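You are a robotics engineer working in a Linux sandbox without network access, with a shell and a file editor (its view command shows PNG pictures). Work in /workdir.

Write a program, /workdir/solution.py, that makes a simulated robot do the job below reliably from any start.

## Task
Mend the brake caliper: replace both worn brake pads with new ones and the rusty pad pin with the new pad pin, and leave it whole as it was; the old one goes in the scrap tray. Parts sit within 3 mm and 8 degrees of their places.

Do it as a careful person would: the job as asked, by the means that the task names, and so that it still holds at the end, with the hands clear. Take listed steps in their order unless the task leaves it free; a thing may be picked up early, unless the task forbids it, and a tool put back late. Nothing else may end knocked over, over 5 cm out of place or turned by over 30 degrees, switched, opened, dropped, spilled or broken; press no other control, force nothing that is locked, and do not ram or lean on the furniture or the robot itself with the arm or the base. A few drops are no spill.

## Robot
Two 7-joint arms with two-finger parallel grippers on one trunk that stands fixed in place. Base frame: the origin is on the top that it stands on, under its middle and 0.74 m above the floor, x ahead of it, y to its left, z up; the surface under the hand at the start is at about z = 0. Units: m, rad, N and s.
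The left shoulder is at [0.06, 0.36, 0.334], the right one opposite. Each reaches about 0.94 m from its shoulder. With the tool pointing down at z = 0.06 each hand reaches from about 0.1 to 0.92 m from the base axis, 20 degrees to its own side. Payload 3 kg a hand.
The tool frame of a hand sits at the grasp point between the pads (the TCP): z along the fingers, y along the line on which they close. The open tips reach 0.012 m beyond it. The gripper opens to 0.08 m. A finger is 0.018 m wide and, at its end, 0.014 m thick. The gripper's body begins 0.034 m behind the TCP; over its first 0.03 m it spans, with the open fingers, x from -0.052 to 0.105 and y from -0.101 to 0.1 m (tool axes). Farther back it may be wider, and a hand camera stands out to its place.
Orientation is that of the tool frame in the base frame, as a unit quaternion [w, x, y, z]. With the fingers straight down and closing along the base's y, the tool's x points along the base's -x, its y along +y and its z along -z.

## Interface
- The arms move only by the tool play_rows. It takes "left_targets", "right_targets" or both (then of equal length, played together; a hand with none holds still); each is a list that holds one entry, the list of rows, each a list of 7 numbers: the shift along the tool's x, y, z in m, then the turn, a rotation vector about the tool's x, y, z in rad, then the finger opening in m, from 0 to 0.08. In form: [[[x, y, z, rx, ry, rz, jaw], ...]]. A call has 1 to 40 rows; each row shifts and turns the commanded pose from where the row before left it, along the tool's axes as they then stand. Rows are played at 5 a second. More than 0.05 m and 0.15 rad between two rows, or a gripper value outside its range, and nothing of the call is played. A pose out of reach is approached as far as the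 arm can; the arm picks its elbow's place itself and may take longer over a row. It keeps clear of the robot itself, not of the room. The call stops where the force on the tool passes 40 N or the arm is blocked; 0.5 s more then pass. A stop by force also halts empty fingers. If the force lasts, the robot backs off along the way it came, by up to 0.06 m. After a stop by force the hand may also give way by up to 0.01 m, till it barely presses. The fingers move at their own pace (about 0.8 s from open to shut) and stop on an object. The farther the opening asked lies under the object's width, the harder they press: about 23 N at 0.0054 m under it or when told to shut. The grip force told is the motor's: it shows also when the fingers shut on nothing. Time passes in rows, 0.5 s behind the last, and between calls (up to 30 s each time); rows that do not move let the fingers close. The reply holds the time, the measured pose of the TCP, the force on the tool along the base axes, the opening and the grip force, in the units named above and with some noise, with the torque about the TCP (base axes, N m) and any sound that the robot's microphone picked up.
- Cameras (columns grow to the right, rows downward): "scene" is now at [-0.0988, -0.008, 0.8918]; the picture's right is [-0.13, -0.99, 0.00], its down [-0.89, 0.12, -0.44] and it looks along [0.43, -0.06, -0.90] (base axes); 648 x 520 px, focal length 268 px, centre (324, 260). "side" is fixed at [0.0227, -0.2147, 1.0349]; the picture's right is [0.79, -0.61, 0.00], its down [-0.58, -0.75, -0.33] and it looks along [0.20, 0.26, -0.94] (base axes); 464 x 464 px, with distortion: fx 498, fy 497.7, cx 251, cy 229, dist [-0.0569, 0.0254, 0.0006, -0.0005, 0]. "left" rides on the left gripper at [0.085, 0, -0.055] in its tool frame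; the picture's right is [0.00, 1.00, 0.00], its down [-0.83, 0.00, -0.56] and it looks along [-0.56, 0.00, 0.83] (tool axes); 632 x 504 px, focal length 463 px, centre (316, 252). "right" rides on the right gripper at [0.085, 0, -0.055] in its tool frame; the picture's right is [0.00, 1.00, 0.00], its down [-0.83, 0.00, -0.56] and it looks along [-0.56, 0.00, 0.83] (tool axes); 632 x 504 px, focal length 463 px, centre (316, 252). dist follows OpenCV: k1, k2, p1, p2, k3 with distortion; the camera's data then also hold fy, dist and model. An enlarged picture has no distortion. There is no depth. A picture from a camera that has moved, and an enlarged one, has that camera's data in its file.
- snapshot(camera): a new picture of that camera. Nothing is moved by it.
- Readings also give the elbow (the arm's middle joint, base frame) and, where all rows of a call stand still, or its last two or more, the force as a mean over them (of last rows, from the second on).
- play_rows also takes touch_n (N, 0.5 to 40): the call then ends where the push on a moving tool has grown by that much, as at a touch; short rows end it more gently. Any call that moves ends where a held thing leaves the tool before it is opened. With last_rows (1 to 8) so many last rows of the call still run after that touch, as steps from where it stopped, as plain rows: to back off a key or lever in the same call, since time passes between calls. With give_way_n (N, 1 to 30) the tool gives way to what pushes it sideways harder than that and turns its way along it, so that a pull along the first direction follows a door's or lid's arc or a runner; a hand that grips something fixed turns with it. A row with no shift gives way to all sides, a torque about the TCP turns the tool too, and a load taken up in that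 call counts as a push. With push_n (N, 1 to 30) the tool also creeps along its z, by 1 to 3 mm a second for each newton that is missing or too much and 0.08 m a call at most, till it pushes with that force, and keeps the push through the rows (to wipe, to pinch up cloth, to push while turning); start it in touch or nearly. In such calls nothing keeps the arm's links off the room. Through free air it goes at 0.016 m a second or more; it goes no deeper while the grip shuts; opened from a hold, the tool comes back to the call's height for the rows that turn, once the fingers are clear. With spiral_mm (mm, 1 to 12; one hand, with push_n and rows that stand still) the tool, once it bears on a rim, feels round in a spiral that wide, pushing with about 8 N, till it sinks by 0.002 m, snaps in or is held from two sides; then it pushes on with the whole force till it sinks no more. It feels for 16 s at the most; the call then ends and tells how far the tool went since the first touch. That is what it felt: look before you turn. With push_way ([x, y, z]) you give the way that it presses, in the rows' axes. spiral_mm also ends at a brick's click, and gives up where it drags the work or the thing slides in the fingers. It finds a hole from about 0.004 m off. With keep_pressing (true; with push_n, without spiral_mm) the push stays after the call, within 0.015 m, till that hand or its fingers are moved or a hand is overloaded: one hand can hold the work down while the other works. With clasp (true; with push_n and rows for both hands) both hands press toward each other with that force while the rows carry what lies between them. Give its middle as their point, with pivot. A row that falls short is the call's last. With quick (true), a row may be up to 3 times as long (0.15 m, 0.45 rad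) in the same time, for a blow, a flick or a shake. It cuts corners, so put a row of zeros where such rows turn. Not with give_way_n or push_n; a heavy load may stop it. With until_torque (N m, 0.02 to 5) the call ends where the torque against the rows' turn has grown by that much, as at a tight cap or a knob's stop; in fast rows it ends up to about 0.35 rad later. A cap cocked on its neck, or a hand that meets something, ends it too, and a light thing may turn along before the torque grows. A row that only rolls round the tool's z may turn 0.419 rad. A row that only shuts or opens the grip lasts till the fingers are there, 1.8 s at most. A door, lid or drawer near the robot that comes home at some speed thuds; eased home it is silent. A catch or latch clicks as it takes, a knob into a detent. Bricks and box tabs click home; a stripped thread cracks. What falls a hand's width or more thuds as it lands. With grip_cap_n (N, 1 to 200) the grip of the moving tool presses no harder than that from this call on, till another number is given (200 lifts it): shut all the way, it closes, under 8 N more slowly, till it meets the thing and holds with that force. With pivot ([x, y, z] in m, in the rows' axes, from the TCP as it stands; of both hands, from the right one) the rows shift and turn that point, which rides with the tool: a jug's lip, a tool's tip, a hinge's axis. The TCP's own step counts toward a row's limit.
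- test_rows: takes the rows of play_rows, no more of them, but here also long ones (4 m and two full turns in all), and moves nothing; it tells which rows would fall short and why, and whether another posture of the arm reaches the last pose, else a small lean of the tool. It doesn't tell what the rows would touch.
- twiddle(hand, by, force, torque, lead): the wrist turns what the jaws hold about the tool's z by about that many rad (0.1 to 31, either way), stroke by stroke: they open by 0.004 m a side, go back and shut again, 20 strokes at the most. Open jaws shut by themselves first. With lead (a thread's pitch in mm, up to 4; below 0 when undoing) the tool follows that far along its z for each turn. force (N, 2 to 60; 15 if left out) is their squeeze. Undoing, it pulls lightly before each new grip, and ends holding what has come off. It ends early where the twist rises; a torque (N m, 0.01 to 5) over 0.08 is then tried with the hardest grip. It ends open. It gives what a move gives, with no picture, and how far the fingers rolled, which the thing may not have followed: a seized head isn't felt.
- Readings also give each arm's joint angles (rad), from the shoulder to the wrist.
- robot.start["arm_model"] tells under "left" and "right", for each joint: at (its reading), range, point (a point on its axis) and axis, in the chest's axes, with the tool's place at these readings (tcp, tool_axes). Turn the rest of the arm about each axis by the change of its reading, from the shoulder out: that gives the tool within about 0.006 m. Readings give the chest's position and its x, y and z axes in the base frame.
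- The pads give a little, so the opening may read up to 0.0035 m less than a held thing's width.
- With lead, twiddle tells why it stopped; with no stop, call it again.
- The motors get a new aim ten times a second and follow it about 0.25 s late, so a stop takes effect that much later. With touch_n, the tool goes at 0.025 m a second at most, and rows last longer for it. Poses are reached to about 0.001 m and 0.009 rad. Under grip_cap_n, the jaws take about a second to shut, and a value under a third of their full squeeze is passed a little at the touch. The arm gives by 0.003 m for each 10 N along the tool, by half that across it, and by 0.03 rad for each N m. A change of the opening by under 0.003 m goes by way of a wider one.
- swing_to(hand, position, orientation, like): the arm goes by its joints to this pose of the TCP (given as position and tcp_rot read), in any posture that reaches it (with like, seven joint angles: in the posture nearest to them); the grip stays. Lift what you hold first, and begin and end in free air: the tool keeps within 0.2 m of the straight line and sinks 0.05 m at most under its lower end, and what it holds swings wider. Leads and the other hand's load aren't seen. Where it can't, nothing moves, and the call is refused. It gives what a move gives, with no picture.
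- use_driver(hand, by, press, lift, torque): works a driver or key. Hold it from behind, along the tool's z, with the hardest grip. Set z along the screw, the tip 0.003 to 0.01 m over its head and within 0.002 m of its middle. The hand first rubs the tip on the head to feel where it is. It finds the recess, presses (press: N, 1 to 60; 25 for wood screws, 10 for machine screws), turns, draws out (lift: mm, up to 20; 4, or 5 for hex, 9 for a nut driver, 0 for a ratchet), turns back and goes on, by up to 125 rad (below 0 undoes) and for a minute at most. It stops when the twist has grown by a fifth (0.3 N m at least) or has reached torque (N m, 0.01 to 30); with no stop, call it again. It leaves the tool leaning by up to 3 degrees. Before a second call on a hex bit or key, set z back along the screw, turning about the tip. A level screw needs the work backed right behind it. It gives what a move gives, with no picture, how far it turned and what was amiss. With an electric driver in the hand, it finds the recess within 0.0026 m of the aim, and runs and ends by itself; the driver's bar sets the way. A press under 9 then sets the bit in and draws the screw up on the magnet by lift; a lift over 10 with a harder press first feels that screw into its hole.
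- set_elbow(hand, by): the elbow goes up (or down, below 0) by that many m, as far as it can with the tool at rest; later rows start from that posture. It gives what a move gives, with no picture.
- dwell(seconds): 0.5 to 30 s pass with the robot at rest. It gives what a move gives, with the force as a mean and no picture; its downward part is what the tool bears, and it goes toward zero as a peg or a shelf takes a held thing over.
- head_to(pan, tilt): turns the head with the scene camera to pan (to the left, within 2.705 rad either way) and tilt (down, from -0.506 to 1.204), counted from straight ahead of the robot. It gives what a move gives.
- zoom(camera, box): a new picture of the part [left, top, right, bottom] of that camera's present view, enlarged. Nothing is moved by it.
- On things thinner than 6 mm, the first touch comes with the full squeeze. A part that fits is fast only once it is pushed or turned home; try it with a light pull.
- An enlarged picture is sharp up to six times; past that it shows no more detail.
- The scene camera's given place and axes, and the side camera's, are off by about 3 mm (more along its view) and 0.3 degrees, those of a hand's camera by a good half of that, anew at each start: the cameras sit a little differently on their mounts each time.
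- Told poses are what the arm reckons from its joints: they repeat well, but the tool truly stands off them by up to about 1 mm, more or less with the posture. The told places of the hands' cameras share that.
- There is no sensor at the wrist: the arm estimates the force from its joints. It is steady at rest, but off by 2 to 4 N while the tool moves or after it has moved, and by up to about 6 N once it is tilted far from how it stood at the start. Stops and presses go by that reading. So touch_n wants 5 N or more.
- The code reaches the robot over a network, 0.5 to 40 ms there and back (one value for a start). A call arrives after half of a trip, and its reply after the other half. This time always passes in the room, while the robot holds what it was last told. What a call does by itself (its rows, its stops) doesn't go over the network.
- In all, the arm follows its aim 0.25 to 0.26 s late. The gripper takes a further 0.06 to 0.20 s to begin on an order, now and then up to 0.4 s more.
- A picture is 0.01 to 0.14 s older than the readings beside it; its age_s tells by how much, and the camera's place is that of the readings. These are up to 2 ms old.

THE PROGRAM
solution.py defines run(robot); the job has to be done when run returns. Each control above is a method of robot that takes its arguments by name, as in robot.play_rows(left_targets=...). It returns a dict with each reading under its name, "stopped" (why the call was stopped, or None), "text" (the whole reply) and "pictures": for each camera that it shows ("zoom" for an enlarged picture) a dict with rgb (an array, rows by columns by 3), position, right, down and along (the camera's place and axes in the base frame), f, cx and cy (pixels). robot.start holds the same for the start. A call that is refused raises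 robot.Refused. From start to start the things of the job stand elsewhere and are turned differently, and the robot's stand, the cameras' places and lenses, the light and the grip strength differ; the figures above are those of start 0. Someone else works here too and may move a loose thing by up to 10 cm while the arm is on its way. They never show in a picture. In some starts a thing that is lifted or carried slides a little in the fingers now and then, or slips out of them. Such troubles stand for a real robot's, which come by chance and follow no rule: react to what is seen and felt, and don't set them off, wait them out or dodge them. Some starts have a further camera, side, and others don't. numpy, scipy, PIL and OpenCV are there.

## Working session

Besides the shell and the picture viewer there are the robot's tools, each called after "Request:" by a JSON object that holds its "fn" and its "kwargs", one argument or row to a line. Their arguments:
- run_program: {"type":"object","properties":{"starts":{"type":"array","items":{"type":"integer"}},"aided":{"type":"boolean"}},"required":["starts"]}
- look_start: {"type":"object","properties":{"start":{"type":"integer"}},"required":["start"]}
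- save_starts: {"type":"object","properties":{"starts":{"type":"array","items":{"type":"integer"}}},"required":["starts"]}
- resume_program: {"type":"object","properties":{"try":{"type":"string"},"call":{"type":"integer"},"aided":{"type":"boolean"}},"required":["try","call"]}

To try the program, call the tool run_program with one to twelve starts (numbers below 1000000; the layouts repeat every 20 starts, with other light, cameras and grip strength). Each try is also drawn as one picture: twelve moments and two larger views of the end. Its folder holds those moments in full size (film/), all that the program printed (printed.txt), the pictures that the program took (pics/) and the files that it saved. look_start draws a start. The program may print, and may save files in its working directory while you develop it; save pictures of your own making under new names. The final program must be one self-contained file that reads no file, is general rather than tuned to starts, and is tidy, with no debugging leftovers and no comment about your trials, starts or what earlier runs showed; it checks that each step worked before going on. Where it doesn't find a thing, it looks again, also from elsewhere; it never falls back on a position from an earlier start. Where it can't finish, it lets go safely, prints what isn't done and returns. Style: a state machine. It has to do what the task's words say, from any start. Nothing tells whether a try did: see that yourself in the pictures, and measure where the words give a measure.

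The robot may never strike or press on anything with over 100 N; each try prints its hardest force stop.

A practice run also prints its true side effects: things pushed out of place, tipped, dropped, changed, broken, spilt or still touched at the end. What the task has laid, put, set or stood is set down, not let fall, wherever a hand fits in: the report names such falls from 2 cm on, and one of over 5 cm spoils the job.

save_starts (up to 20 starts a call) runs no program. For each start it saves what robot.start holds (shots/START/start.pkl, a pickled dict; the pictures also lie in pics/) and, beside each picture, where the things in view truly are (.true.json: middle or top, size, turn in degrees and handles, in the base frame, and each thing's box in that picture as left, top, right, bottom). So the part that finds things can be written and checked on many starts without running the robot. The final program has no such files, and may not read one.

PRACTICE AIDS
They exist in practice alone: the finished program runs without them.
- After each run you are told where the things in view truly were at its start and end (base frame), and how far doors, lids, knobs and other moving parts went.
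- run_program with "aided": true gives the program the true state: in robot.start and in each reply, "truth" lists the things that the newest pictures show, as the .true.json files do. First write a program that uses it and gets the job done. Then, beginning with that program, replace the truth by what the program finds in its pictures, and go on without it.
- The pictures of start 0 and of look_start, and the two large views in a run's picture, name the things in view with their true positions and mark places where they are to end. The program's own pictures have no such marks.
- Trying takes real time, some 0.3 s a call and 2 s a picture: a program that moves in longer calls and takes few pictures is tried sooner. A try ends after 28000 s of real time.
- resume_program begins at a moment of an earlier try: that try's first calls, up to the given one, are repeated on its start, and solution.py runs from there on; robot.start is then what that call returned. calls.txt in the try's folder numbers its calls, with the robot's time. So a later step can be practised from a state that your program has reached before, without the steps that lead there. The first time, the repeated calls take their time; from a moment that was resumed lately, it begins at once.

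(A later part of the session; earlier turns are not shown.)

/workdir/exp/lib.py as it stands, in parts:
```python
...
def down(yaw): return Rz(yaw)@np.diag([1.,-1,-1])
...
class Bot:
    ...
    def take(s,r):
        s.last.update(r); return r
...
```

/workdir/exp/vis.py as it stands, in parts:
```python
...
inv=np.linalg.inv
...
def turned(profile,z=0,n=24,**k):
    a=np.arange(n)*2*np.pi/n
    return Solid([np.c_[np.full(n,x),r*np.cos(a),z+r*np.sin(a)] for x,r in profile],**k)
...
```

View /workdir/tmp/m.png

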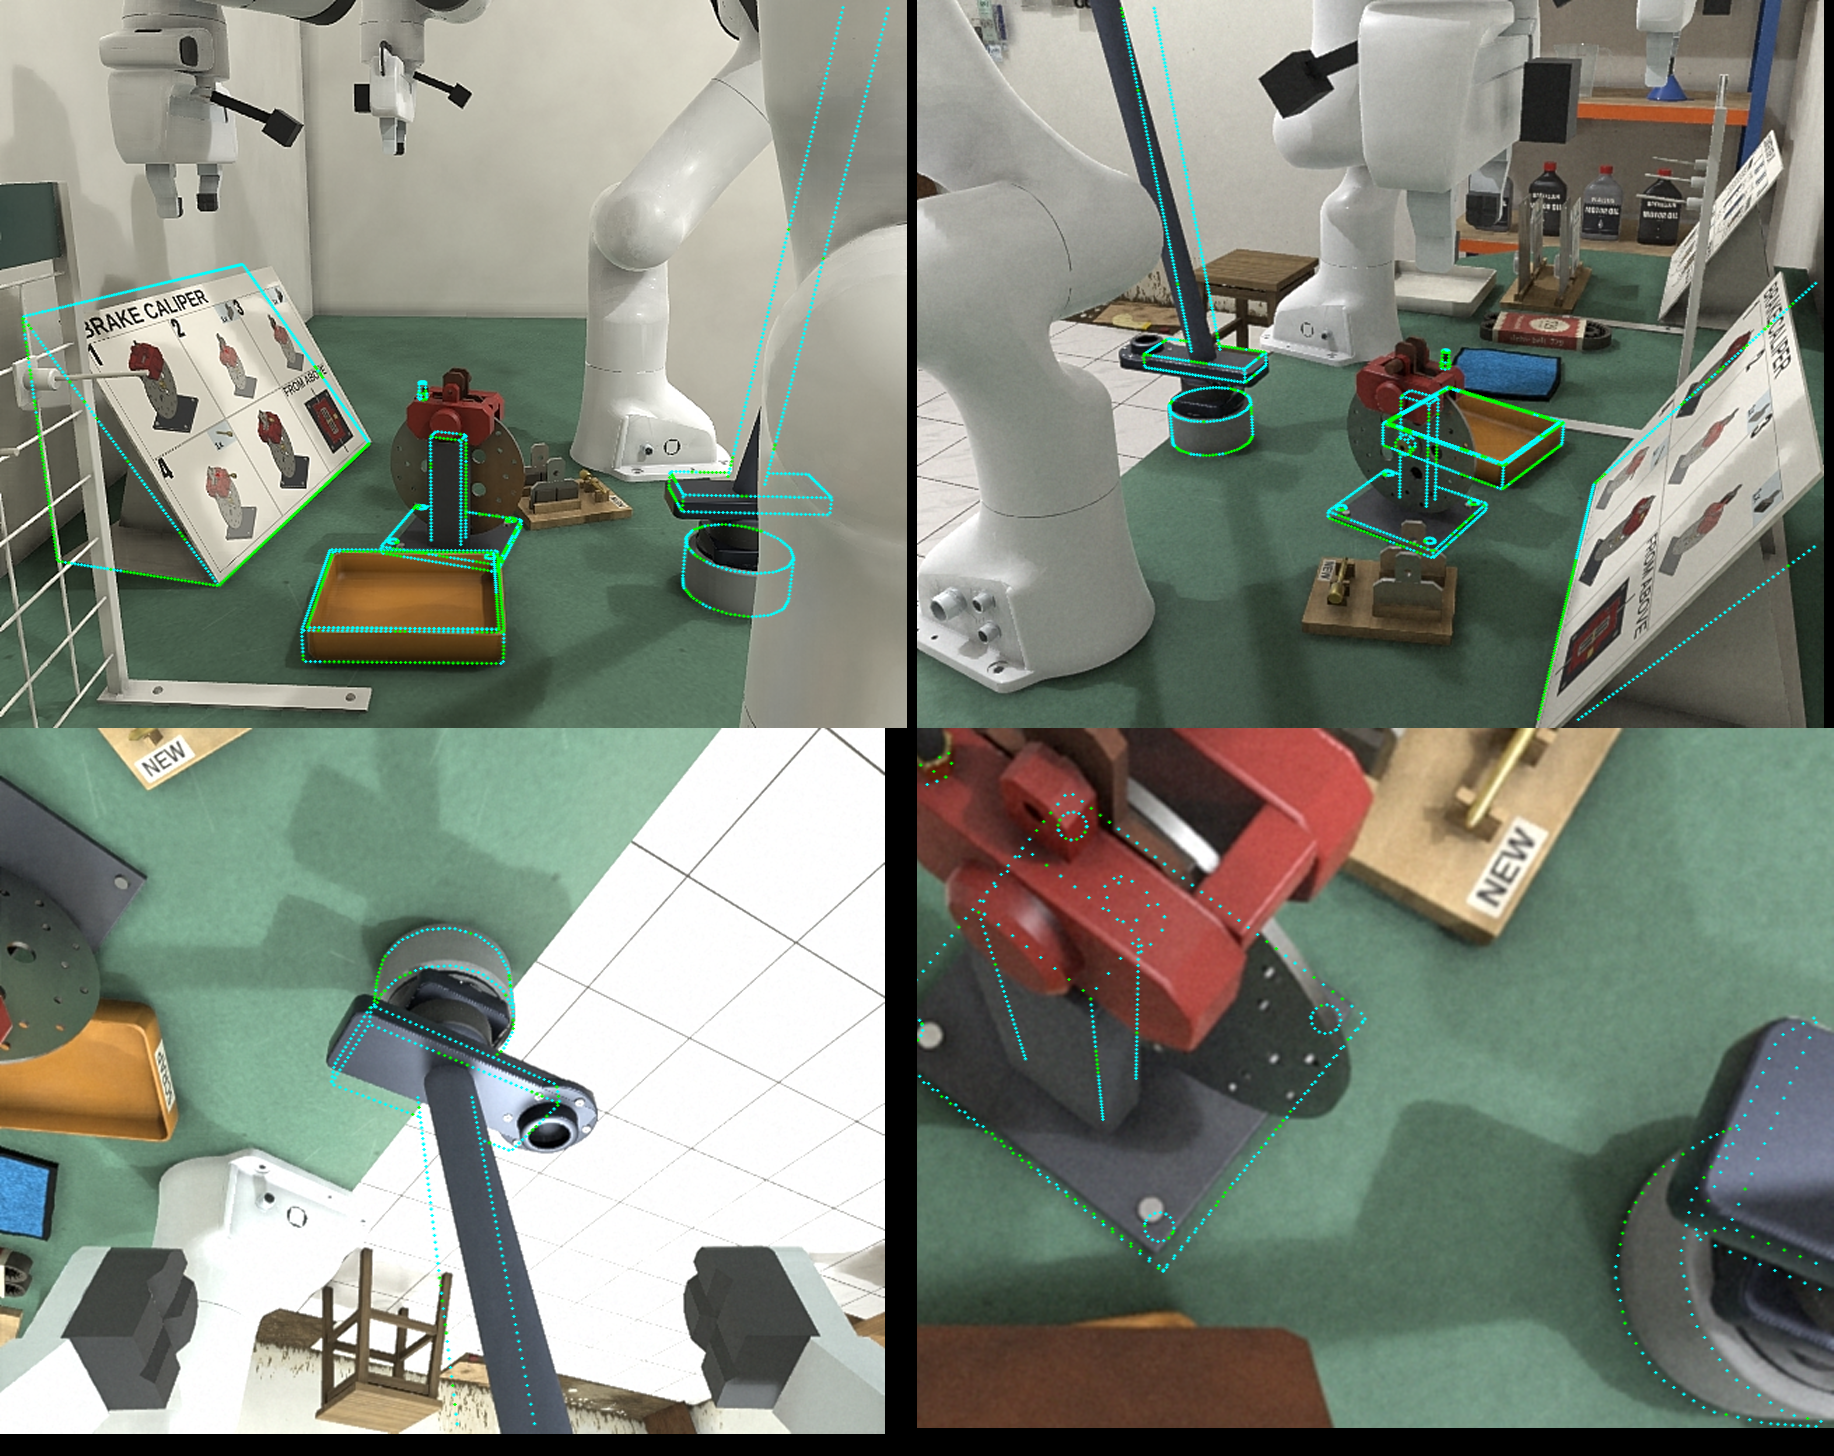

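```bash
cd /workdir && mkdir -p src && cat > src/10_geometry.py <<'EOF'
"""Mend the brake caliper: scrap the rusty pin and both worn pads, then fit the new ones.

Things are found by laying their edge models over pictures of the hand cameras. The same models
tell which grip and which arm have room. The job itself is the state machine Job at the end.
Lengths are in mm and angles in degrees (joint angles in rad); a pose is a 4 x 4 matrix.
"""
import itertools
from dataclasses import dataclass
from enum import Enum, auto

import cv2
import numpy as np
from numpy.linalg import inv, norm
from scipy.spatial.transform import Rotation


# ---------------------------------------------------------------------------------------- poses

def shift(x=0.0, y=0.0, z=0.0):
    pose = np.eye(4)
    pose[:3, 3] = x, y, z
    return pose


def turn(x=0.0, y=0.0, z=0.0):
    """The turn by the rotation vector (x, y, z)."""
    pose = np.eye(4)
    pose[:3, :3] = cv2.Rodrigues(np.radians([x, y, z]))[0]
    return pose


def nudge(six):
    return shift(*six[:3]) @ turn(*six[3:])


def place(pose, points):
    """The points of a frame as they lie when it has this pose (or each of these poses)."""
    return np.asarray(points, float) @ np.swapaxes(pose[..., :3, :3], -1, -2) + pose[..., None, :3, 3]


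def at_height(pose, z):
    return shift(z=z - pose[2, 3]) @ pose


def heading(pose):
    return np.degrees(np.arctan2(pose[1, 0], pose[0, 0]))


def rotation_between(a, b):
    """The rotation vector, in a's axes, that turns a as b is turned."""
    return Rotation.from_matrix(a[:3, :3].T @ b[:3, :3]).as_rotvec(degrees=True)


def distance(a, b):
    return norm(a[:3, 3] - b[:3, 3])


def blend(a, b, share):
    return shift(*(b[:3, 3] - a[:3, 3]) * share) @ a @ turn(*rotation_between(a, b) * share)


def slant(tool):
    """How far the fingers of a tool pose point away from straight down."""
    return np.degrees(np.arccos(np.clip(-tool[..., 2, 2], -1, 1)))


def unit(vectors):
    return vectors / np.maximum(norm(vectors, axis=-1, keepdims=True), 1e-12)


def wrapped(angle):
    return (angle + 180) % 360 - 180


DOWN = turn(x=180)


# --------------------------------------------------------------------------------------- shapes

class Solid:
    """A convex body through rings of corners. A bore shows its rims but is no body;
    a rough solid is a body, but its edges are not looked for."""

    def __init__(self, rings, rough=False, bore=False):
        self.rough, self.bore = rough, bore
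        self.rings = rings = np.array(rings, float)
        count = rings.shape[1]
        following = np.roll(rings, -1, axis=1)
        walls = unit(np.cross(following[1:] - rings[:-1], following[:-1] - rings[1:]))
        lids = np.repeat(unit(np.cross(rings, following).sum(1))[:, None], count, axis=1)
        normals = np.concatenate([lids[:1], walls, lids[-1:]])
        anchors = np.concatenate([rings[:1], rings])
        normals *= np.sign(((anchors - rings.mean((0, 1))) * normals).sum(-1, keepdims=True))
        planes = np.concatenate([normals, -(normals * anchors).sum(-1, keepdims=True)], axis=-1)
        self.planes = planes.reshape(-1, 4)[count - 1:1 - count]
        # An edge is its two ends and the normals of the two faces that meet there.
        if bore:
            self.edges = np.stack([rings, following, normals[::2], normals[::2]], 2).reshape(-1, 4, 3)
        else:
            around = np.stack([rings, following, normals[:-1], normals[1:]], 2)
            along = np.stack([rings[:-1], rings[1:], normals[1:-1], np.roll(normals[1:-1], 1, 1)], 2)
            self.edges = np.concatenate([around, along]).reshape(-1, 4, 3)


def prism(outline, x0, x1, **kind):
    return Solid([[(x, y, z) for y, z in outline] for x in (x0, x1)], **kind)


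def block(x0, x1, y0, y1, z0, z1, **kind):
    return prism([(y0, z0), (y1, z0), (y1, z1), (y0, z1)], x0, x1, **kind)


def circle(radius, count):
    angles = np.arange(count) * 2 * np.pi / count
    return radius * np.c_[np.cos(angles), np.sin(angles)]


def shaft(profile, z=0.0, count=24, **kind):
    """A round body along x; the profile lists (x, radius)."""
    return Solid([[(x, a, z + b) for a, b in circle(r, count)] for x, r in profile], **kind)


def column(foot, top, radius):
    return Solid([[(x + a, y + b, z) for a, b in circle(radius, 12)] for x, y, z in (foot, top)], rough=True)


def mirrored(half):
    return list(half) + [(-a, b) for a, b in reversed(half)]


def points_along(edges, step):
    """Points about a step apart on the edges, and the number of the edge of each."""
    lengths = norm(edges[:, 1] - edges[:, 0], axis=1)
    ends = np.cumsum(lengths)
    stations = np.arange(step / 2, lengths.sum(), step)
    index = np.searchsorted(ends, stations)
    share = ((ends[index] - stations) / lengths[index])[:, None]
    return edges[index, 0] * share + edges[index, 1] * (1 - share), index


class Model:
    """The shape of a thing: a union of solids."""

    def __init__(self, *solids):
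        self.bodies = [solid for solid in solids if not solid.bore]
        self.planes = np.concatenate([body.planes for body in self.bodies])
        self.firsts = np.cumsum([0] + [len(body.planes) for body in self.bodies[:-1]])
        self.corners = np.concatenate([body.rings.reshape(-1, 3) for body in self.bodies])
        shown = [solid for solid in solids if not solid.rough] or solids
        self.edges = np.concatenate([solid.edges for solid in shown])
        self.owners = np.concatenate([
            np.full(len(solid.edges), -1 if solid.bore else self.bodies.index(solid)) for solid in shown])
        self.middle = (self.edges[:, 0].min(0) + self.edges[:, 0].max(0)) / 2
        self.radius = norm(self.edges[:, 0] - self.middle, axis=1).max()

    def covers(self, points, eye, swell):
        """For each point and each body, swollen so much: is it in the way to the eye?"""
        height = points @ self.planes[:, :3].T + self.planes[:, 3] - swell
        climb = unit(eye - points) @ self.planes[:, :3].T
        crossing = -height / np.where(np.abs(climb) < 1e-9, 1e-9, climb)
        enters = np.maximum.reduceat(np.where(climb <= -1e-9, crossing, 0), self.firsts, axis=1)
        leaves = np.minimum.reduceat(np.where(climb > -1e-9, crossing, np.inf), self.firsts, axis=1)
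        return (leaves > enters) & (enters < norm(eye - points, axis=1, keepdims=True))

    def outline(self, eye, step):
        """Points on the edges that show from the eye, and the edges' directions there."""
        sight = eye - self.edges[:, 0]
        facing = (sight[:, None] * self.edges[:, 2:]).sum(-1) > 0
        sharp = ((self.edges[:, 2] * self.edges[:, 3]).sum(-1) < 0.85) | (self.owners < 0)
        showing = (facing[:, 0] != facing[:, 1]) | (sharp & facing[:, 0])
        points, index = points_along(self.edges[showing], step)
        edges, owners = self.edges[showing][index], self.owners[showing][index, None]
        covered = self.covers(points, eye, np.where(owners < 0, -0.05, 0.1))
        free = ~(covered & (owners != np.arange(len(self.bodies)))).any(1)
        return points[free], unit(edges[free, 1] - edges[free, 0])

    def gaps(self, points, limit):
        """About how far each point is from the shape, up to the limit; below zero inside."""
        gaps = np.full(len(points), float(limit))
        near = np.flatnonzero(within(points, self.corners, limit))
        for body in self.bodies:
            index = near[within(points[near], body.rings.reshape(-1, 3), limit)]
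            heights = points[index] @ body.planes[:, :3].T + body.planes[:, 3]
            gaps[index] = np.minimum(gaps[index], heights.max(1))
        return gaps

    def resting(self, pose, level):
        """The pose, raised or lowered until the shape just touches that level."""
        return shift(z=level - place(pose, self.corners)[:, 2].min()) @ pose


def within(points, corners, margin):
    return ((points > corners.min(0) - margin) & (points < corners.max(0) + margin)).all(1)


def skin(x0, x1, y0, y1, z0, z1, step):
    """Points all over the faces of a box."""
    low, high = np.array([x0, y0, z0]), np.array([x1, y1, z1])
    axes = [np.linspace(a, b, int(np.ceil((b - a) / step)) + 1) for a, b in zip(low, high)]
    points = np.array(list(itertools.product(*axes)))
    return points[((points == low) | (points == high)).any(1)]


EOF
cat > src/20_models.py <<'EOF'
# ------------------------------------------------------------------------ the things of the job

SIDES = (1, -1)

# A pad: the origin is in its hole, z runs up the tab, and the lining lies toward -x.
PAD_FOOT = 45.5
TAB_WIDTH = 22.0
PAD_WIDTH = 60.0
PAD = Model(
    prism(mirrored([(7, 18), (11, 14), (11, -12)]), -2, 2),
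    prism(mirrored([(22, -10.8), (30, -17.8), (30, -40.5), (25, -PAD_FOOT)]), -2, 2),
    block(-6.9, -2, -25.9, 25.9, -42.4, -19.1),
    prism(circle(3, 16), -2, 2, bore=True))

# A pin: the origin is under its head, which lies toward +x.
PIN_LENGTH = 47.3
HEAD_LENGTH = 16.0
HEAD_WIDTH = 12.0
PIN = Model(
    shaft([(0, 6), (HEAD_LENGTH - 1, 6), (HEAD_LENGTH, 5)]),
    shaft([(-PIN_LENGTH, 1), (3.5 - PIN_LENGTH, 2.5), (0, 2.5)]))

# The caliper: the origin is on the pin's axis over the disc, and the pin's head lies toward +x.
BORE_HEIGHT = 181.4
CALIPER = Model(
    *(solid for s in SIDES for solid in (
        prism(mirrored([(38.1, -11.6), (46, -19), (46, -38), (33.6, -52.3)]), s * 12.3, s * 29.7),
        prism(mirrored([(4, 7), (8, 3), (8, -13)]), s * 13.4, s * 22),
        block(-12.3, 12.3, s * 30.9, s * 43.8, -24, -12.1),
        shaft([(s * 28, 17), (s * 36, 17), (s * 39, 14)], z=-32))),
    shaft([(-2, 77.4), (2, 77.4)], z=-94.7, count=48, rough=True),
    shaft([(2, 14), (12, 10)], z=-94.7, count=8, rough=True),
    column((-21, 28, -12), (-21, 28, 7), 4),
    block(-29, -10, -18, 18, -174, -51, rough=True),
    block(-55, 55, -60, 60, -BORE_HEIGHT, 8 - BORE_HEIGHT, rough=True),
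    *(column((44 * a, 49 * b, -174), (44 * a, 49 * b, -170), 5) for a in SIDES for b in SIDES))
PAD_SEATS = (shift(x=9.5), turn(z=180) @ shift(x=9.5))
PIN_SEAT = shift(x=22)

# The wooden holder of the new parts, the tray and the leaflet have their origins on the table.
HOLDER = Model(
    block(-49.9, 49.9, -64.9, 64.9, 0, 11.6),
    *(block(x + s * 5, x + s * 9.9, -5, 55, 11, 23.8) for x in (-25, 25) for s in SIDES),
    *(block(x - 2, x + 2, -47, -29, 11, 24) for x in (-22, 8)),
    *(block(x - 2, x + 2, s * 3.3 - 38, s * 9 - 38, 24, 26.9) for x in (-22, 8) for s in SIDES),
    block(20, 24, -47, -29, 11, 20.4))
PAD_SLOTS = (shift(-22.5, 25, 12 + PAD_FOOT), shift(27.5, 25, 12 + PAD_FOOT))
PIN_CRADLE = shift(17.2, -38, 26.5)

TRAY_FLOOR = 4.0
TRAY_INSIDE = np.array([66.0, 81.0])
TRAY = Model(
    block(-67, 67, -82, 82, 0, TRAY_FLOOR, rough=True),
    *(solid for s in SIDES for solid in (
        block(s * 66, s * 69.5, -84, 84, 0, 28, rough=True),
        block(-69, 69, s * 81, s * 84.5, 0, 28, rough=True),
        block(s * 66.3, s * 70, -72, 72, 28.5, 29),
        block(-57, 57, s * 81.3, s * 85, 28.5, 29))))

LEAFLET = Model(
    prism([(0, 2), (150, 262), (153, 260), (3, 0)], -210, 210),
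    prism([(6, 0), (145, 240), (193, 0)], -190, 190, rough=True))

# The robot's post and the feet of its arms, in the base frame.
TRUNK = Model(
    column((0, 0, 0), (0, 0, 95), 50),
    block(-105, 68, -29, 29, 85, 112, rough=True),
    column((0, 0, 110), (-120, 0, 850), 19),
    *(column((50, s * 360, 0), (60, s * 360, 140), 85) for s in SIDES))

# A hand, in its tool frame.
FINGER_TIP = 11.7
FINGER_OUTLINE = mirrored(
    [(4.45 + a, FINGER_TIP - 4.3 + b) for b, a in circle(4.3, 16)[:5]] + [(8.75, FINGER_TIP - 17.5)])
CAMERA_MOUNT = shift(85, 0, -55) @ turn(y=-34.25) @ turn(z=90)
HAND_SKIN = np.concatenate([
    skin(-22, 22, -102, 102, -108, -34, 11),
    skin(-32, 32, -45, 45, -108, -45, 13),
    skin(-52, -29, -17, 17, -86, -42, 12),
    skin(70, 108, -17, 17, -85, -46, 12),
    skin(30, 70, -6, 6, -100, -72, 14),
    skin(-45, 45, -45, 45, -165, -108, 18),
    skin(-35, 35, -98, 98, -160, -112, 18)])


def fingers(gap):
    """The model of a hand's two fingers at an opening."""
    def layer(s, y0, y1):
        return Solid([[(x, s * (gap / 2 + y), z) for x, z in FINGER_OUTLINE] for y in (y0, y1)])

    def stem(s):
        outline = [(8.3, -6), (15, -6), (25, -23), (25, -35), (17, -35), (17, -22)]
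        return prism([(s * (gap / 2 + y), z) for y, z in outline[:5]], -9.5, 9.5, rough=True)

    return Model(*(solid for s in SIDES for solid in (layer(s, 0.25, 9.8), layer(s, 9.95, 14.7), stem(s))))


@dataclass(eq=False)
class Thing:
    name: str
    model: Model
    pose: np.ndarray = None     # None while its place is unknown


EOF
cat > src/30_vision.py <<'EOF'
# --------------------------------------------------------------------------------------- seeing

class Picture:
    """A picture of a hand camera, with that camera's pose."""

    def __init__(self, shot, pose):
        self.rgb, self.pose, self.focal = shot["rgb"], pose, shot["f"]
        self.centre = np.array([shot["cx"], shot["cy"]]) - 0.5
        self.size = np.array(self.rgb.shape[1::-1])
        self.tones = cv2.GaussianBlur(16 * np.sqrt(self.rgb.astype(np.float32) + 8), (0, 0), 0.8)

    def pixels(self, points):
        seen = place(inv(self.pose), points)
        return seen[:, :2] / np.maximum(seen[:, 2:], 1.0) * self.focal + self.centre

    def shows(self, points, hiders=()):
        """Which points lie in the picture, with none of the hiders in front of them."""
        pixels = self.pixels(points)
        shown = ((pixels > 4) & (pixels < self.size - 5)).all(1)
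        for hider in hiders:
            back = inv(hider.pose)
            index = np.flatnonzero(shown)
            shown[index] = ~hider.model.covers(place(back, points[index]), (back @ self.pose)[:3, 3], 0).any(1)
        return shown

    def edges_across(self, pixels, along, reach):
        """The clearest edges within reach across lines: their offsets in pixels and their weights."""
        across = along[:, ::-1] * (1, -1)
        steps = np.arange(-reach - 2, reach + 3)

        def strip(aside):
            grid = pixels[:, None] + across[:, None] * steps[:, None] + along[:, None] * aside
            return cv2.remap(self.tones, grid.astype(np.float32), None, cv2.INTER_LINEAR,
                             borderMode=cv2.BORDER_REPLICATE)

        strips = [strip(aside) for aside in (-3, -1, 1, 3)]
        mean = sum(strips) / 4
        contrast = norm(mean[:, 2:] - mean[:, :-2], axis=2) / 2
        askew = norm(strips[3] + strips[2] - strips[1] - strips[0], axis=2)[:, 2:-2] / 8
        before, here, after = contrast[:, :-2], contrast[:, 1:-1], contrast[:, 2:]
        strength = np.where((here >= before) & (here > after), here - 1.5 * askew, 0)
        offsets = steps[2:-2] + np.clip(0.5 * (before - after) / np.minimum(before - 2 * here + after, -1e-6), -1, 1)
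        best = np.argsort(-strength, axis=1)[:, :6]
        strength = np.maximum(np.take_along_axis(strength, best, 1) - 0.7, 0)
        return np.take_along_axis(offsets, best, 1), strength / (strength + 2)


def edge_evidence(model, pose, picture, doubt, hiders):
    """For points on the model's outline: how they move across it with a nudge of the pose,
    and the offsets (mm) and weights of the picture's edges near them."""
    eye = (inv(pose) @ picture.pose)[:3, 3]
    points, directions = model.outline(eye, model.radius / 30)
    shown = picture.shows(place(pose, points), hiders)
    if shown.sum() < 20:
        return None
    points, directions = points[shown], directions[shown]
    pixels = picture.pixels(place(pose, points))
    along = unit(picture.pixels(place(pose, points + 0.1 * directions)) - pixels)
    scale = picture.focal / norm(eye - model.middle)
    moved = np.stack([picture.pixels(place(pose @ nudge(six), points)) - pixels for six in 0.01 * np.eye(6)], 1)
    slopes = (moved * (along[:, None, ::-1] * (1, -1))).sum(-1) / (0.01 * scale)
    reach = np.percentile(norm(slopes * doubt, axis=1), 90) * 1.2 + 1
    offsets, weights = picture.edges_across(pixels, along, max(4, int(reach * scale)))
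    return slopes, offsets / scale, weights, np.full(len(points), max(0.25, 0.8 / scale))


def best_nudge(evidence, starts, stiffness, drift):
    """Pulls the outline onto the edges from each start; gives the best nudge and how well it fits."""
    slopes, offsets, weights, grain = evidence
    products = (slopes[:, :, None] * slopes[:, None, :]).reshape(-1, 36)
    nudges = starts
    for blur in (6, 4, 3, 2, 1.5, 1, 1, 1):
        misses = (offsets - (nudges @ slopes.T)[..., None]).astype(np.float32)
        votes = weights / np.square(1 + np.square(misses / (1.5 * blur * grain[:, None]).astype(np.float32)))
        chosen = votes.argmax(-1)[..., None]
        votes, misses = (np.take_along_axis(values, chosen, -1)[..., 0] for values in (votes, misses))
        scores = votes.mean(1)
        pulls = votes * 2000 / len(slopes)
        matrices = (pulls @ products).reshape(-1, 6, 6) + np.diag(stiffness)
        forces = (pulls * misses) @ slopes - (nudges + drift) * stiffness
        nudges = nudges + np.linalg.solve(matrices, forces[..., None])[..., 0]
        nudges = nudges[np.argsort(-scores)[:max(4, 2 * len(nudges) // 3)]]
    return nudges[0], scores.max()


def fit(model, pose, pictures, doubt, hiders=()):
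    """Lays the model over the pictures, near a pose that may be off by the doubt (a nudge).
    Gives the pose and the share of the outline that found an edge."""
    doubt = np.array(doubt, float)
    chance = np.random.default_rng(0)
    drift, match = np.zeros(6), 0.0
    for share, count in ((1.0, 80), (0.25, 12), (0.05, 1)):
        found = [edge_evidence(model, pose, picture, doubt * share, hiders) for picture in pictures]
        found = [evidence for evidence in found if evidence]
        if not found:
            return pose, 0.0
        starts = chance.uniform(-1, 1, (count, 6)) * doubt * share
        starts[0] = 0
        step, match = best_nudge([np.concatenate(each) for each in zip(*found)], starts, 4 / doubt ** 2, drift)
        pose, drift = pose @ nudge(step), drift + step
    return pose, match


class EdgeMap:
    """The edges of a picture, laid on a level square of the room and sorted by their direction."""
    DIRECTIONS = 12

    def __init__(self, picture, middle, radius, cell):
        self.eye, self.middle, self.radius, self.cell = picture.pose[:3, 3], np.array(middle, float), radius, cell
        self.count = int(2 * radius / cell)
        axis = np.arange(self.count) * cell - radius
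        spots = np.stack(np.meshgrid(axis, axis, [0.0]), -1).reshape(-1, 3) + self.middle
        pixels = picture.pixels(spots).reshape(self.count, self.count, 2).astype(np.float32)
        blur = 0.5 * cell * picture.focal / norm(self.eye - self.middle)
        tones = cv2.remap(cv2.GaussianBlur(picture.tones, (0, 0), blur), pixels, None, cv2.INTER_LINEAR,
                          borderMode=cv2.BORDER_REPLICATE)
        dx, dy = cv2.Sobel(tones, -1, 1, 0), cv2.Sobel(tones, -1, 0, 1)
        edges = cv2.Canny(dx.astype(np.int16), dy.astype(np.int16), 14, 28, L2gradient=True) > 0
        edges &= picture.shows(spots).reshape(edges.shape)
        angles = 0.5 * np.arctan2((2 * dx * dy).sum(-1), (dx * dx - dy * dy).sum(-1)) + np.pi / 2
        layers = []
        for angle in np.arange(self.DIRECTIONS) * np.pi / self.DIRECTIONS:
            alike = edges & (np.abs(np.sin(angles - angle)) < 0.3)
            layers.append(np.exp(-np.square(np.minimum(
                cv2.distanceTransform((~alike).astype(np.uint8), cv2.DIST_L2, 3), 20) / 2)))
        clutter = cv2.GaussianBlur(np.mean(layers, axis=0), (0, 0), 5)
        self.layers = np.array(layers) - 0.7 * clutter

    def scores(self, model, pose, offsets):
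        """How well the outline lies on edges, with the pose shifted by each pair of offsets in y and x."""
        points, directions = model.outline(place(inv(pose), [self.eye])[0], model.radius / 6)
        points, directions = place(pose, points) - self.eye, directions @ pose[:3, :3].T
        runs = directions[:, :2] - points[:, :2] * directions[:, 2:] / points[:, 2:]
        layer = np.round(np.arctan2(runs[:, 1], runs[:, 0]) * self.DIRECTIONS / np.pi).astype(int) % self.DIRECTIONS
        stretch = (self.middle[2] - self.eye[2]) / points[:, 2, None, None]
        spots = (points[:, :2, None] + offsets) * stretch + (self.eye - self.middle)[:2, None]
        cells = np.clip(np.round((spots + self.radius) / self.cell).astype(int), 0, self.count - 1)
        rows = (layer[:, None] * self.count + cells[:, 1]) * self.count
        return self.layers.take(rows[:, :, None] + cells[:, 0, None, :]).sum(0) / (len(points) + 8)

    def likely_poses(self, model, attitudes, count):
        """The poses that fit best anywhere on the map, of attitudes that stand at the origin."""
        offsets = np.arange(model.radius / 2 - self.radius, self.radius - model.radius / 2, 2 * self.cell)
        found = []
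        for attitude in attitudes:
            pose = shift(*(self.middle - place(attitude, [model.middle])[0])[:2]) @ attitude
            scores = self.scores(model, pose, offsets)
            rows, columns = np.nonzero((scores == cv2.dilate(scores, np.ones((7, 7)))) & (scores > 0.15))
            found += [(scores[r, c], offsets[c], offsets[r], pose) for r, c in zip(rows, columns)]
        poses = []
        for _, x, y, pose in sorted(found, key=lambda entry: -entry[0]):
            pose = shift(x, y) @ pose
            if all(distance(pose, other) > 6 * self.cell or norm(rotation_between(pose, other)) > 20 for other in poses):
                poses.append(pose)
                if len(poses) == count:
                    break
        return poses


EOF
cat > exp/t_vis.py <<'EOF'
import glob,pickle,sys,time,json
for f in sorted(glob.glob('/workdir/src/[123]*.py')): exec(open(f).read())
sys.path.insert(0,'/workdir/tools'); from mont import mont
np.set_printoptions(precision=2,suppress=True,linewidth=200)
print(CAMERA_MOUNT)
out=[]
t=time.time()
for s in range(20):
    d=pickle.load(open(f'/workdir/shots/{s}/start.pkl','rb'))
    for h in('left','right'):
        p=Picture(d['pictures'][h],CAMERA_MOUNT)
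        pose,q=fit(fingers(80),np.eye(4),[p],(6,4,6,.1,.1,.1))
        M=inv(CAMERA_MOUNT)@inv(pose)@CAMERA_MOUNT
        out.append([*M[:3,3],*rotation_between(np.eye(4),M),q])
print((time.time()-t)/40); out=np.array(out); print(out[[3,25,37]],out.mean(0),out.std(0),np.sort(out[:,6]))
EOF
python3 exp/t_vis.py
```

```text
[[  0.    -0.83  -0.56  85.  ]
 [  1.     0.     0.     0.  ]
 [  0.    -0.56   0.83 -55.  ]
 [  0.     0.     0.     1.  ]]
0.01088603138923645
[[ 2.58  0.09  1.46  0.    0.02  0.03  0.55]
 [ 0.28  1.78 -1.53  0.    0.01  0.06  0.56]
 [ 1.47  0.56  0.48  0.    0.02  0.05  0.58]] [ 0.12 -0.02 -0.74  0.    0.    0.    0.57] [1.02 0.96 1.88 0.   0.01 0.04 0.04] [0.48 0.49 0.5  0.5  0.51 0.53 0.54 0.54 0.54 0.55 0.55 0.55 0.55 0.56 0.56 0.56 0.57 0.58 0.58 0.58 0.58 0.58 0.58 0.58 0.59 0.59 0.59 0.6  0.6  0.6  0.6  0.6  0.61 0.61 0.61 0.62 0.62 0.63 0.63
 0.63]
```

```bash
cd /workdir && ls -la . src exp tools runs && cat src/10_geometry.py
```

```text
.:
total 52
drwxr-xr-x 10 agent agent  4096 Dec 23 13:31 .
drwxr-xr-x 22 root  root   4096 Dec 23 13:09 ..
drwxr-xr-x  2 agent agent  4096 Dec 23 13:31 exp
drwxr-xr-x  2 agent agent  4096 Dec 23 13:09 pics
drwxr-xr-x 15 agent agent  4096 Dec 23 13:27 runs
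drwxr-xr-x 22 agent agent  4096 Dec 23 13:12 shots
-rw-r--r--  1 agent agent 12281 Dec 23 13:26 solution.py
drwxr-xr-x  2 agent agent  4096 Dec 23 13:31 src
drwxr-xr-x  3 agent agent  4096 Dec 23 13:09 start0
drwxr-xr-x  2 agent agent  4096 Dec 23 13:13 tmp
drwxr-xr-x  2 agent agent  4096 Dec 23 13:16 tools

exp:
total 64
drwxr-xr-x  2 agent agent 4096 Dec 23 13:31 .
drwxr-xr-x 10 agent agent 4096 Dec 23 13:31 ..
-rw-r--r--  1 agent agent 1286 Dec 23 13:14 e1.py
-rw-r--r--  1 agent agent 2088 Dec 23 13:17 e2.py
-rw-r--r--  1 agent agent 2762 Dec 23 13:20 e3.py
-rw-r--r--  1 agent agent 1450 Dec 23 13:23 e4.py
-rw-r--r--  1 agent agent 1731 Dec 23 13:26 e5.py
-rw-r--r--  1 agent agent 2524 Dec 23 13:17 fit_cal.py
-rw-r--r--  1 agent agent 1978 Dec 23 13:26 fit_fing.py
-rw-r--r--  1 agent agent 2759 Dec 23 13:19 fit_hold.py
-rw-r--r--  1 agent agent 2158 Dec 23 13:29 fit_rest.py
-rw-r--r--  1 agent agent 2971 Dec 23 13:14 lib.py
-rw-r--r--  1 agent agent 1318 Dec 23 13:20 lib2.py
-rw-r--r--  1 agent agent  717 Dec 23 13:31 t_vis.py
-rw-r--r--  1 agent agent 6261 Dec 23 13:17 vis.py

runs:
total 60
drwxr-xr-x 15 agent agent 4096 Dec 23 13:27 .
drwxr-xr-x 10 agent agent 4096 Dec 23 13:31 ..
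drwxr-xr-x  4 agent agent 4096 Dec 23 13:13 002_start0
drwxr-xr-x  4 agent agent 4096 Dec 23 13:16 003_start18
drwxr-xr-x  4 agent agent 4096 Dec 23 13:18 004_start12
drwxr-xr-x  4 agent agent 4096 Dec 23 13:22 005_start15
drwxr-xr-x  4 agent agent 4096 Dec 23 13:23 006_start10
drwxr-xr-x  4 agent agent 4096 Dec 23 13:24 006_start13
drwxr-xr-x  4 agent agent 4096 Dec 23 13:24 006_start16
drwxr-xr-x  4 agent agent 4096 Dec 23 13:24 006_start19
drwxr-xr-x  4 agent agent 4096 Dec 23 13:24 006_start2
drwxr-xr-x  4 agent agent 4096 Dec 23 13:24 006_start3
drwxr-xr-x  4 agent agent 4096 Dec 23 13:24 006_start5
drwxr-xr-x  4 agent agent 4096 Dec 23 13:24 006_start8
drwxr-xr-x  4 agent agent 4096 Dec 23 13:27 007_start19

src:
total 40
drwxr-xr-x  2 agent agent 4096 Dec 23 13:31 .
drwxr-xr-x 10 agent agent 4096 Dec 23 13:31 ..
-rw-r--r--  1 agent agent 8305 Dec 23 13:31 10_geometry.py
-rw-r--r--  1 agent agent 4313 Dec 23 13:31 20_models.py
-rw-r--r--  1 agent agent 9084 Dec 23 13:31 30_vision.py

tools:
total 16
drwxr-xr-x  2 agent agent 4096 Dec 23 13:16 .
drwxr-xr-x 10 agent agent 4096 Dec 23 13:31 ..
-rw-r--r--  1 agent agent  425 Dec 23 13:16 ml.py
-rw-r--r--  1 agent agent  612 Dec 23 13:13 mont.py
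"""Mend the brake caliper: scrap the rusty pin and both worn pads, then fit the new ones.

Things are found by laying their edge models over pictures of the hand cameras. The same models
tell which grip and which arm have room. The job itself is the state machine Job at the end.
Lengths are in mm and angles in degrees (joint angles in rad); a pose is a 4 x 4 matrix.
"""
import itertools
from dataclasses import dataclass
from enum import Enum, auto

import cv2
import numpy as np
from numpy.linalg import inv, norm
from scipy.spatial.transform import Rotation


# ---------------------------------------------------------------------------------------- poses

def shift(x=0.0, y=0.0, z=0.0):
    pose = np.eye(4)
    pose[:3, 3] = x, y, z
    return pose


def turn(x=0.0, y=0.0, z=0.0):
    """The turn by the rotation vector (x, y, z)."""
    pose = np.eye(4)
    pose[:3, :3] = cv2.Rodrigues(np.radians([x, y, z]))[0]
    return pose


def nudge(six):
    return shift(*six[:3]) @ turn(*six[3:])


def place(pose, points):
    """The points of a frame as they lie when it has this pose (or each of these poses)."""
    return np.asarray(points, float) @ np.swapaxes(pose[..., :3, :3], -1, -2) + pose[..., None, :3, 3]


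def at_height(pose, z):
    return shift(z=z - pose[2, 3]) @ pose


def heading(pose):
    return np.degrees(np.arctan2(pose[1, 0], pose[0, 0]))


def rotation_between(a, b):
    """The rotation vector, in a's axes, that turns a as b is turned."""
    return Rotation.from_matrix(a[:3, :3].T @ b[:3, :3]).as_rotvec(degrees=True)


def distance(a, b):
    return norm(a[:3, 3] - b[:3, 3])


def blend(a, b, share):
    return shift(*(b[:3, 3] - a[:3, 3]) * share) @ a @ turn(*rotation_between(a, b) * share)


def slant(tool):
    """How far the fingers of a tool pose point away from straight down."""
    return np.degrees(np.arccos(np.clip(-tool[..., 2, 2], -1, 1)))


def unit(vectors):
    return vectors / np.maximum(norm(vectors, axis=-1, keepdims=True), 1e-12)


def wrapped(angle):
    return (angle + 180) % 360 - 180


DOWN = turn(x=180)


# --------------------------------------------------------------------------------------- shapes

class Solid:
    """A convex body through rings of corners. A bore shows its rims but is no body;
    a rough solid is a body, but its edges are not looked for."""

    def __init__(self, rings, rough=False, bore=False):
        self.rough, self.bore = rough, bore
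        self.rings = rings = np.array(rings, float)
        count = rings.shape[1]
        following = np.roll(rings, -1, axis=1)
        walls = unit(np.cross(following[1:] - rings[:-1], following[:-1] - rings[1:]))
        lids = np.repeat(unit(np.cross(rings, following).sum(1))[:, None], count, axis=1)
        normals = np.concatenate([lids[:1], walls, lids[-1:]])
        anchors = np.concatenate([rings[:1], rings])
        normals *= np.sign(((anchors - rings.mean((0, 1))) * normals).sum(-1, keepdims=True))
        planes = np.concatenate([normals, -(normals * anchors).sum(-1, keepdims=True)], axis=-1)
        self.planes = planes.reshape(-1, 4)[count - 1:1 - count]
        # An edge is its two ends and the normals of the two faces that meet there.
        if bore:
            self.edges = np.stack([rings, following, normals[::2], normals[::2]], 2).reshape(-1, 4, 3)
        else:
            around = np.stack([rings, following, normals[:-1], normals[1:]], 2)
            along = np.stack([rings[:-1], rings[1:], normals[1:-1], np.roll(normals[1:-1], 1, 1)], 2)
            self.edges = np.concatenate([around, along]).reshape(-1, 4, 3)


def prism(outline, x0, x1, **kind):
    return Solid([[(x, y, z) for y, z in outline] for x in (x0, x1)], **kind)


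def block(x0, x1, y0, y1, z0, z1, **kind):
    return prism([(y0, z0), (y1, z0), (y1, z1), (y0, z1)], x0, x1, **kind)


def circle(radius, count):
    angles = np.arange(count) * 2 * np.pi / count
    return radius * np.c_[np.cos(angles), np.sin(angles)]


def shaft(profile, z=0.0, count=24, **kind):
    """A round body along x; the profile lists (x, radius)."""
    return Solid([[(x, a, z + b) for a, b in circle(r, count)] for x, r in profile], **kind)


def column(foot, top, radius):
    return Solid([[(x + a, y + b, z) for a, b in circle(radius, 12)] for x, y, z in (foot, top)], rough=True)


def mirrored(half):
    return list(half) + [(-a, b) for a, b in reversed(half)]


def points_along(edges, step):
    """Points about a step apart on the edges, and the number of the edge of each."""
    lengths = norm(edges[:, 1] - edges[:, 0], axis=1)
    ends = np.cumsum(lengths)
    stations = np.arange(step / 2, lengths.sum(), step)
    index = np.searchsorted(ends, stations)
    share = ((ends[index] - stations) / lengths[index])[:, None]
    return edges[index, 0] * share + edges[index, 1] * (1 - share), index


class Model:
    """The shape of a thing: a union of solids."""

    def __init__(self, *solids):
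        self.bodies = [solid for solid in solids if not solid.bore]
        self.planes = np.concatenate([body.planes for body in self.bodies])
        self.firsts = np.cumsum([0] + [len(body.planes) for body in self.bodies[:-1]])
        self.corners = np.concatenate([body.rings.reshape(-1, 3) for body in self.bodies])
        shown = [solid for solid in solids if not solid.rough] or solids
        self.edges = np.concatenate([solid.edges for solid in shown])
        self.owners = np.concatenate([
            np.full(len(solid.edges), -1 if solid.bore else self.bodies.index(solid)) for solid in shown])
        self.middle = (self.edges[:, 0].min(0) + self.edges[:, 0].max(0)) / 2
        self.radius = norm(self.edges[:, 0] - self.middle, axis=1).max()

    def covers(self, points, eye, swell):
        """For each point and each body, swollen so much: is it in the way to the eye?"""
        height = points @ self.planes[:, :3].T + self.planes[:, 3] - swell
        climb = unit(eye - points) @ self.planes[:, :3].T
        crossing = -height / np.where(np.abs(climb) < 1e-9, 1e-9, climb)
        enters = np.maximum.reduceat(np.where(climb <= -1e-9, crossing, 0), self.firsts, axis=1)
        leaves = np.minimum.reduceat(np.where(climb > -1e-9, crossing, np.inf), self.firsts, axis=1)
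        return (leaves > enters) & (enters < norm(eye - points, axis=1, keepdims=True))

    def outline(self, eye, step):
        """Points on the edges that show from the eye, and the edges' directions there."""
        sight = eye - self.edges[:, 0]
        facing = (sight[:, None] * self.edges[:, 2:]).sum(-1) > 0
        sharp = ((self.edges[:, 2] * self.edges[:, 3]).sum(-1) < 0.85) | (self.owners < 0)
        showing = (facing[:, 0] != facing[:, 1]) | (sharp & facing[:, 0])
        points, index = points_along(self.edges[showing], step)
        edges, owners = self.edges[showing][index], self.owners[showing][index, None]
        covered = self.covers(points, eye, np.where(owners < 0, -0.05, 0.1))
        free = ~(covered & (owners != np.arange(len(self.bodies)))).any(1)
        return points[free], unit(edges[free, 1] - edges[free, 0])

    def gaps(self, points, limit):
        """About how far each point is from the shape, up to the limit; below zero inside."""
        gaps = np.full(len(points), float(limit))
        near = np.flatnonzero(within(points, self.corners, limit))
        for body in self.bodies:
            index = near[within(points[near], body.rings.reshape(-1, 3), limit)]
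            heights = points[index] @ body.planes[:, :3].T + body.planes[:, 3]
            gaps[index] = np.minimum(gaps[index], heights.max(1))
        return gaps

    def resting(self, pose, level):
        """The pose, raised or lowered until the shape just touches that level."""
        return shift(z=level - place(pose, self.corners)[:, 2].min()) @ pose


def within(points, corners, margin):
    return ((points > corners.min(0) - margin) & (points < corners.max(0) + margin)).all(1)


def skin(x0, x1, y0, y1, z0, z1, step):
    """Points all over the faces of a box."""
    low, high = np.array([x0, y0, z0]), np.array([x1, y1, z1])
    axes = [np.linspace(a, b, int(np.ceil((b - a) / step)) + 1) for a, b in zip(low, high)]
    points = np.array(list(itertools.product(*axes)))
    return points[((points == low) | (points == high)).any(1)]
```

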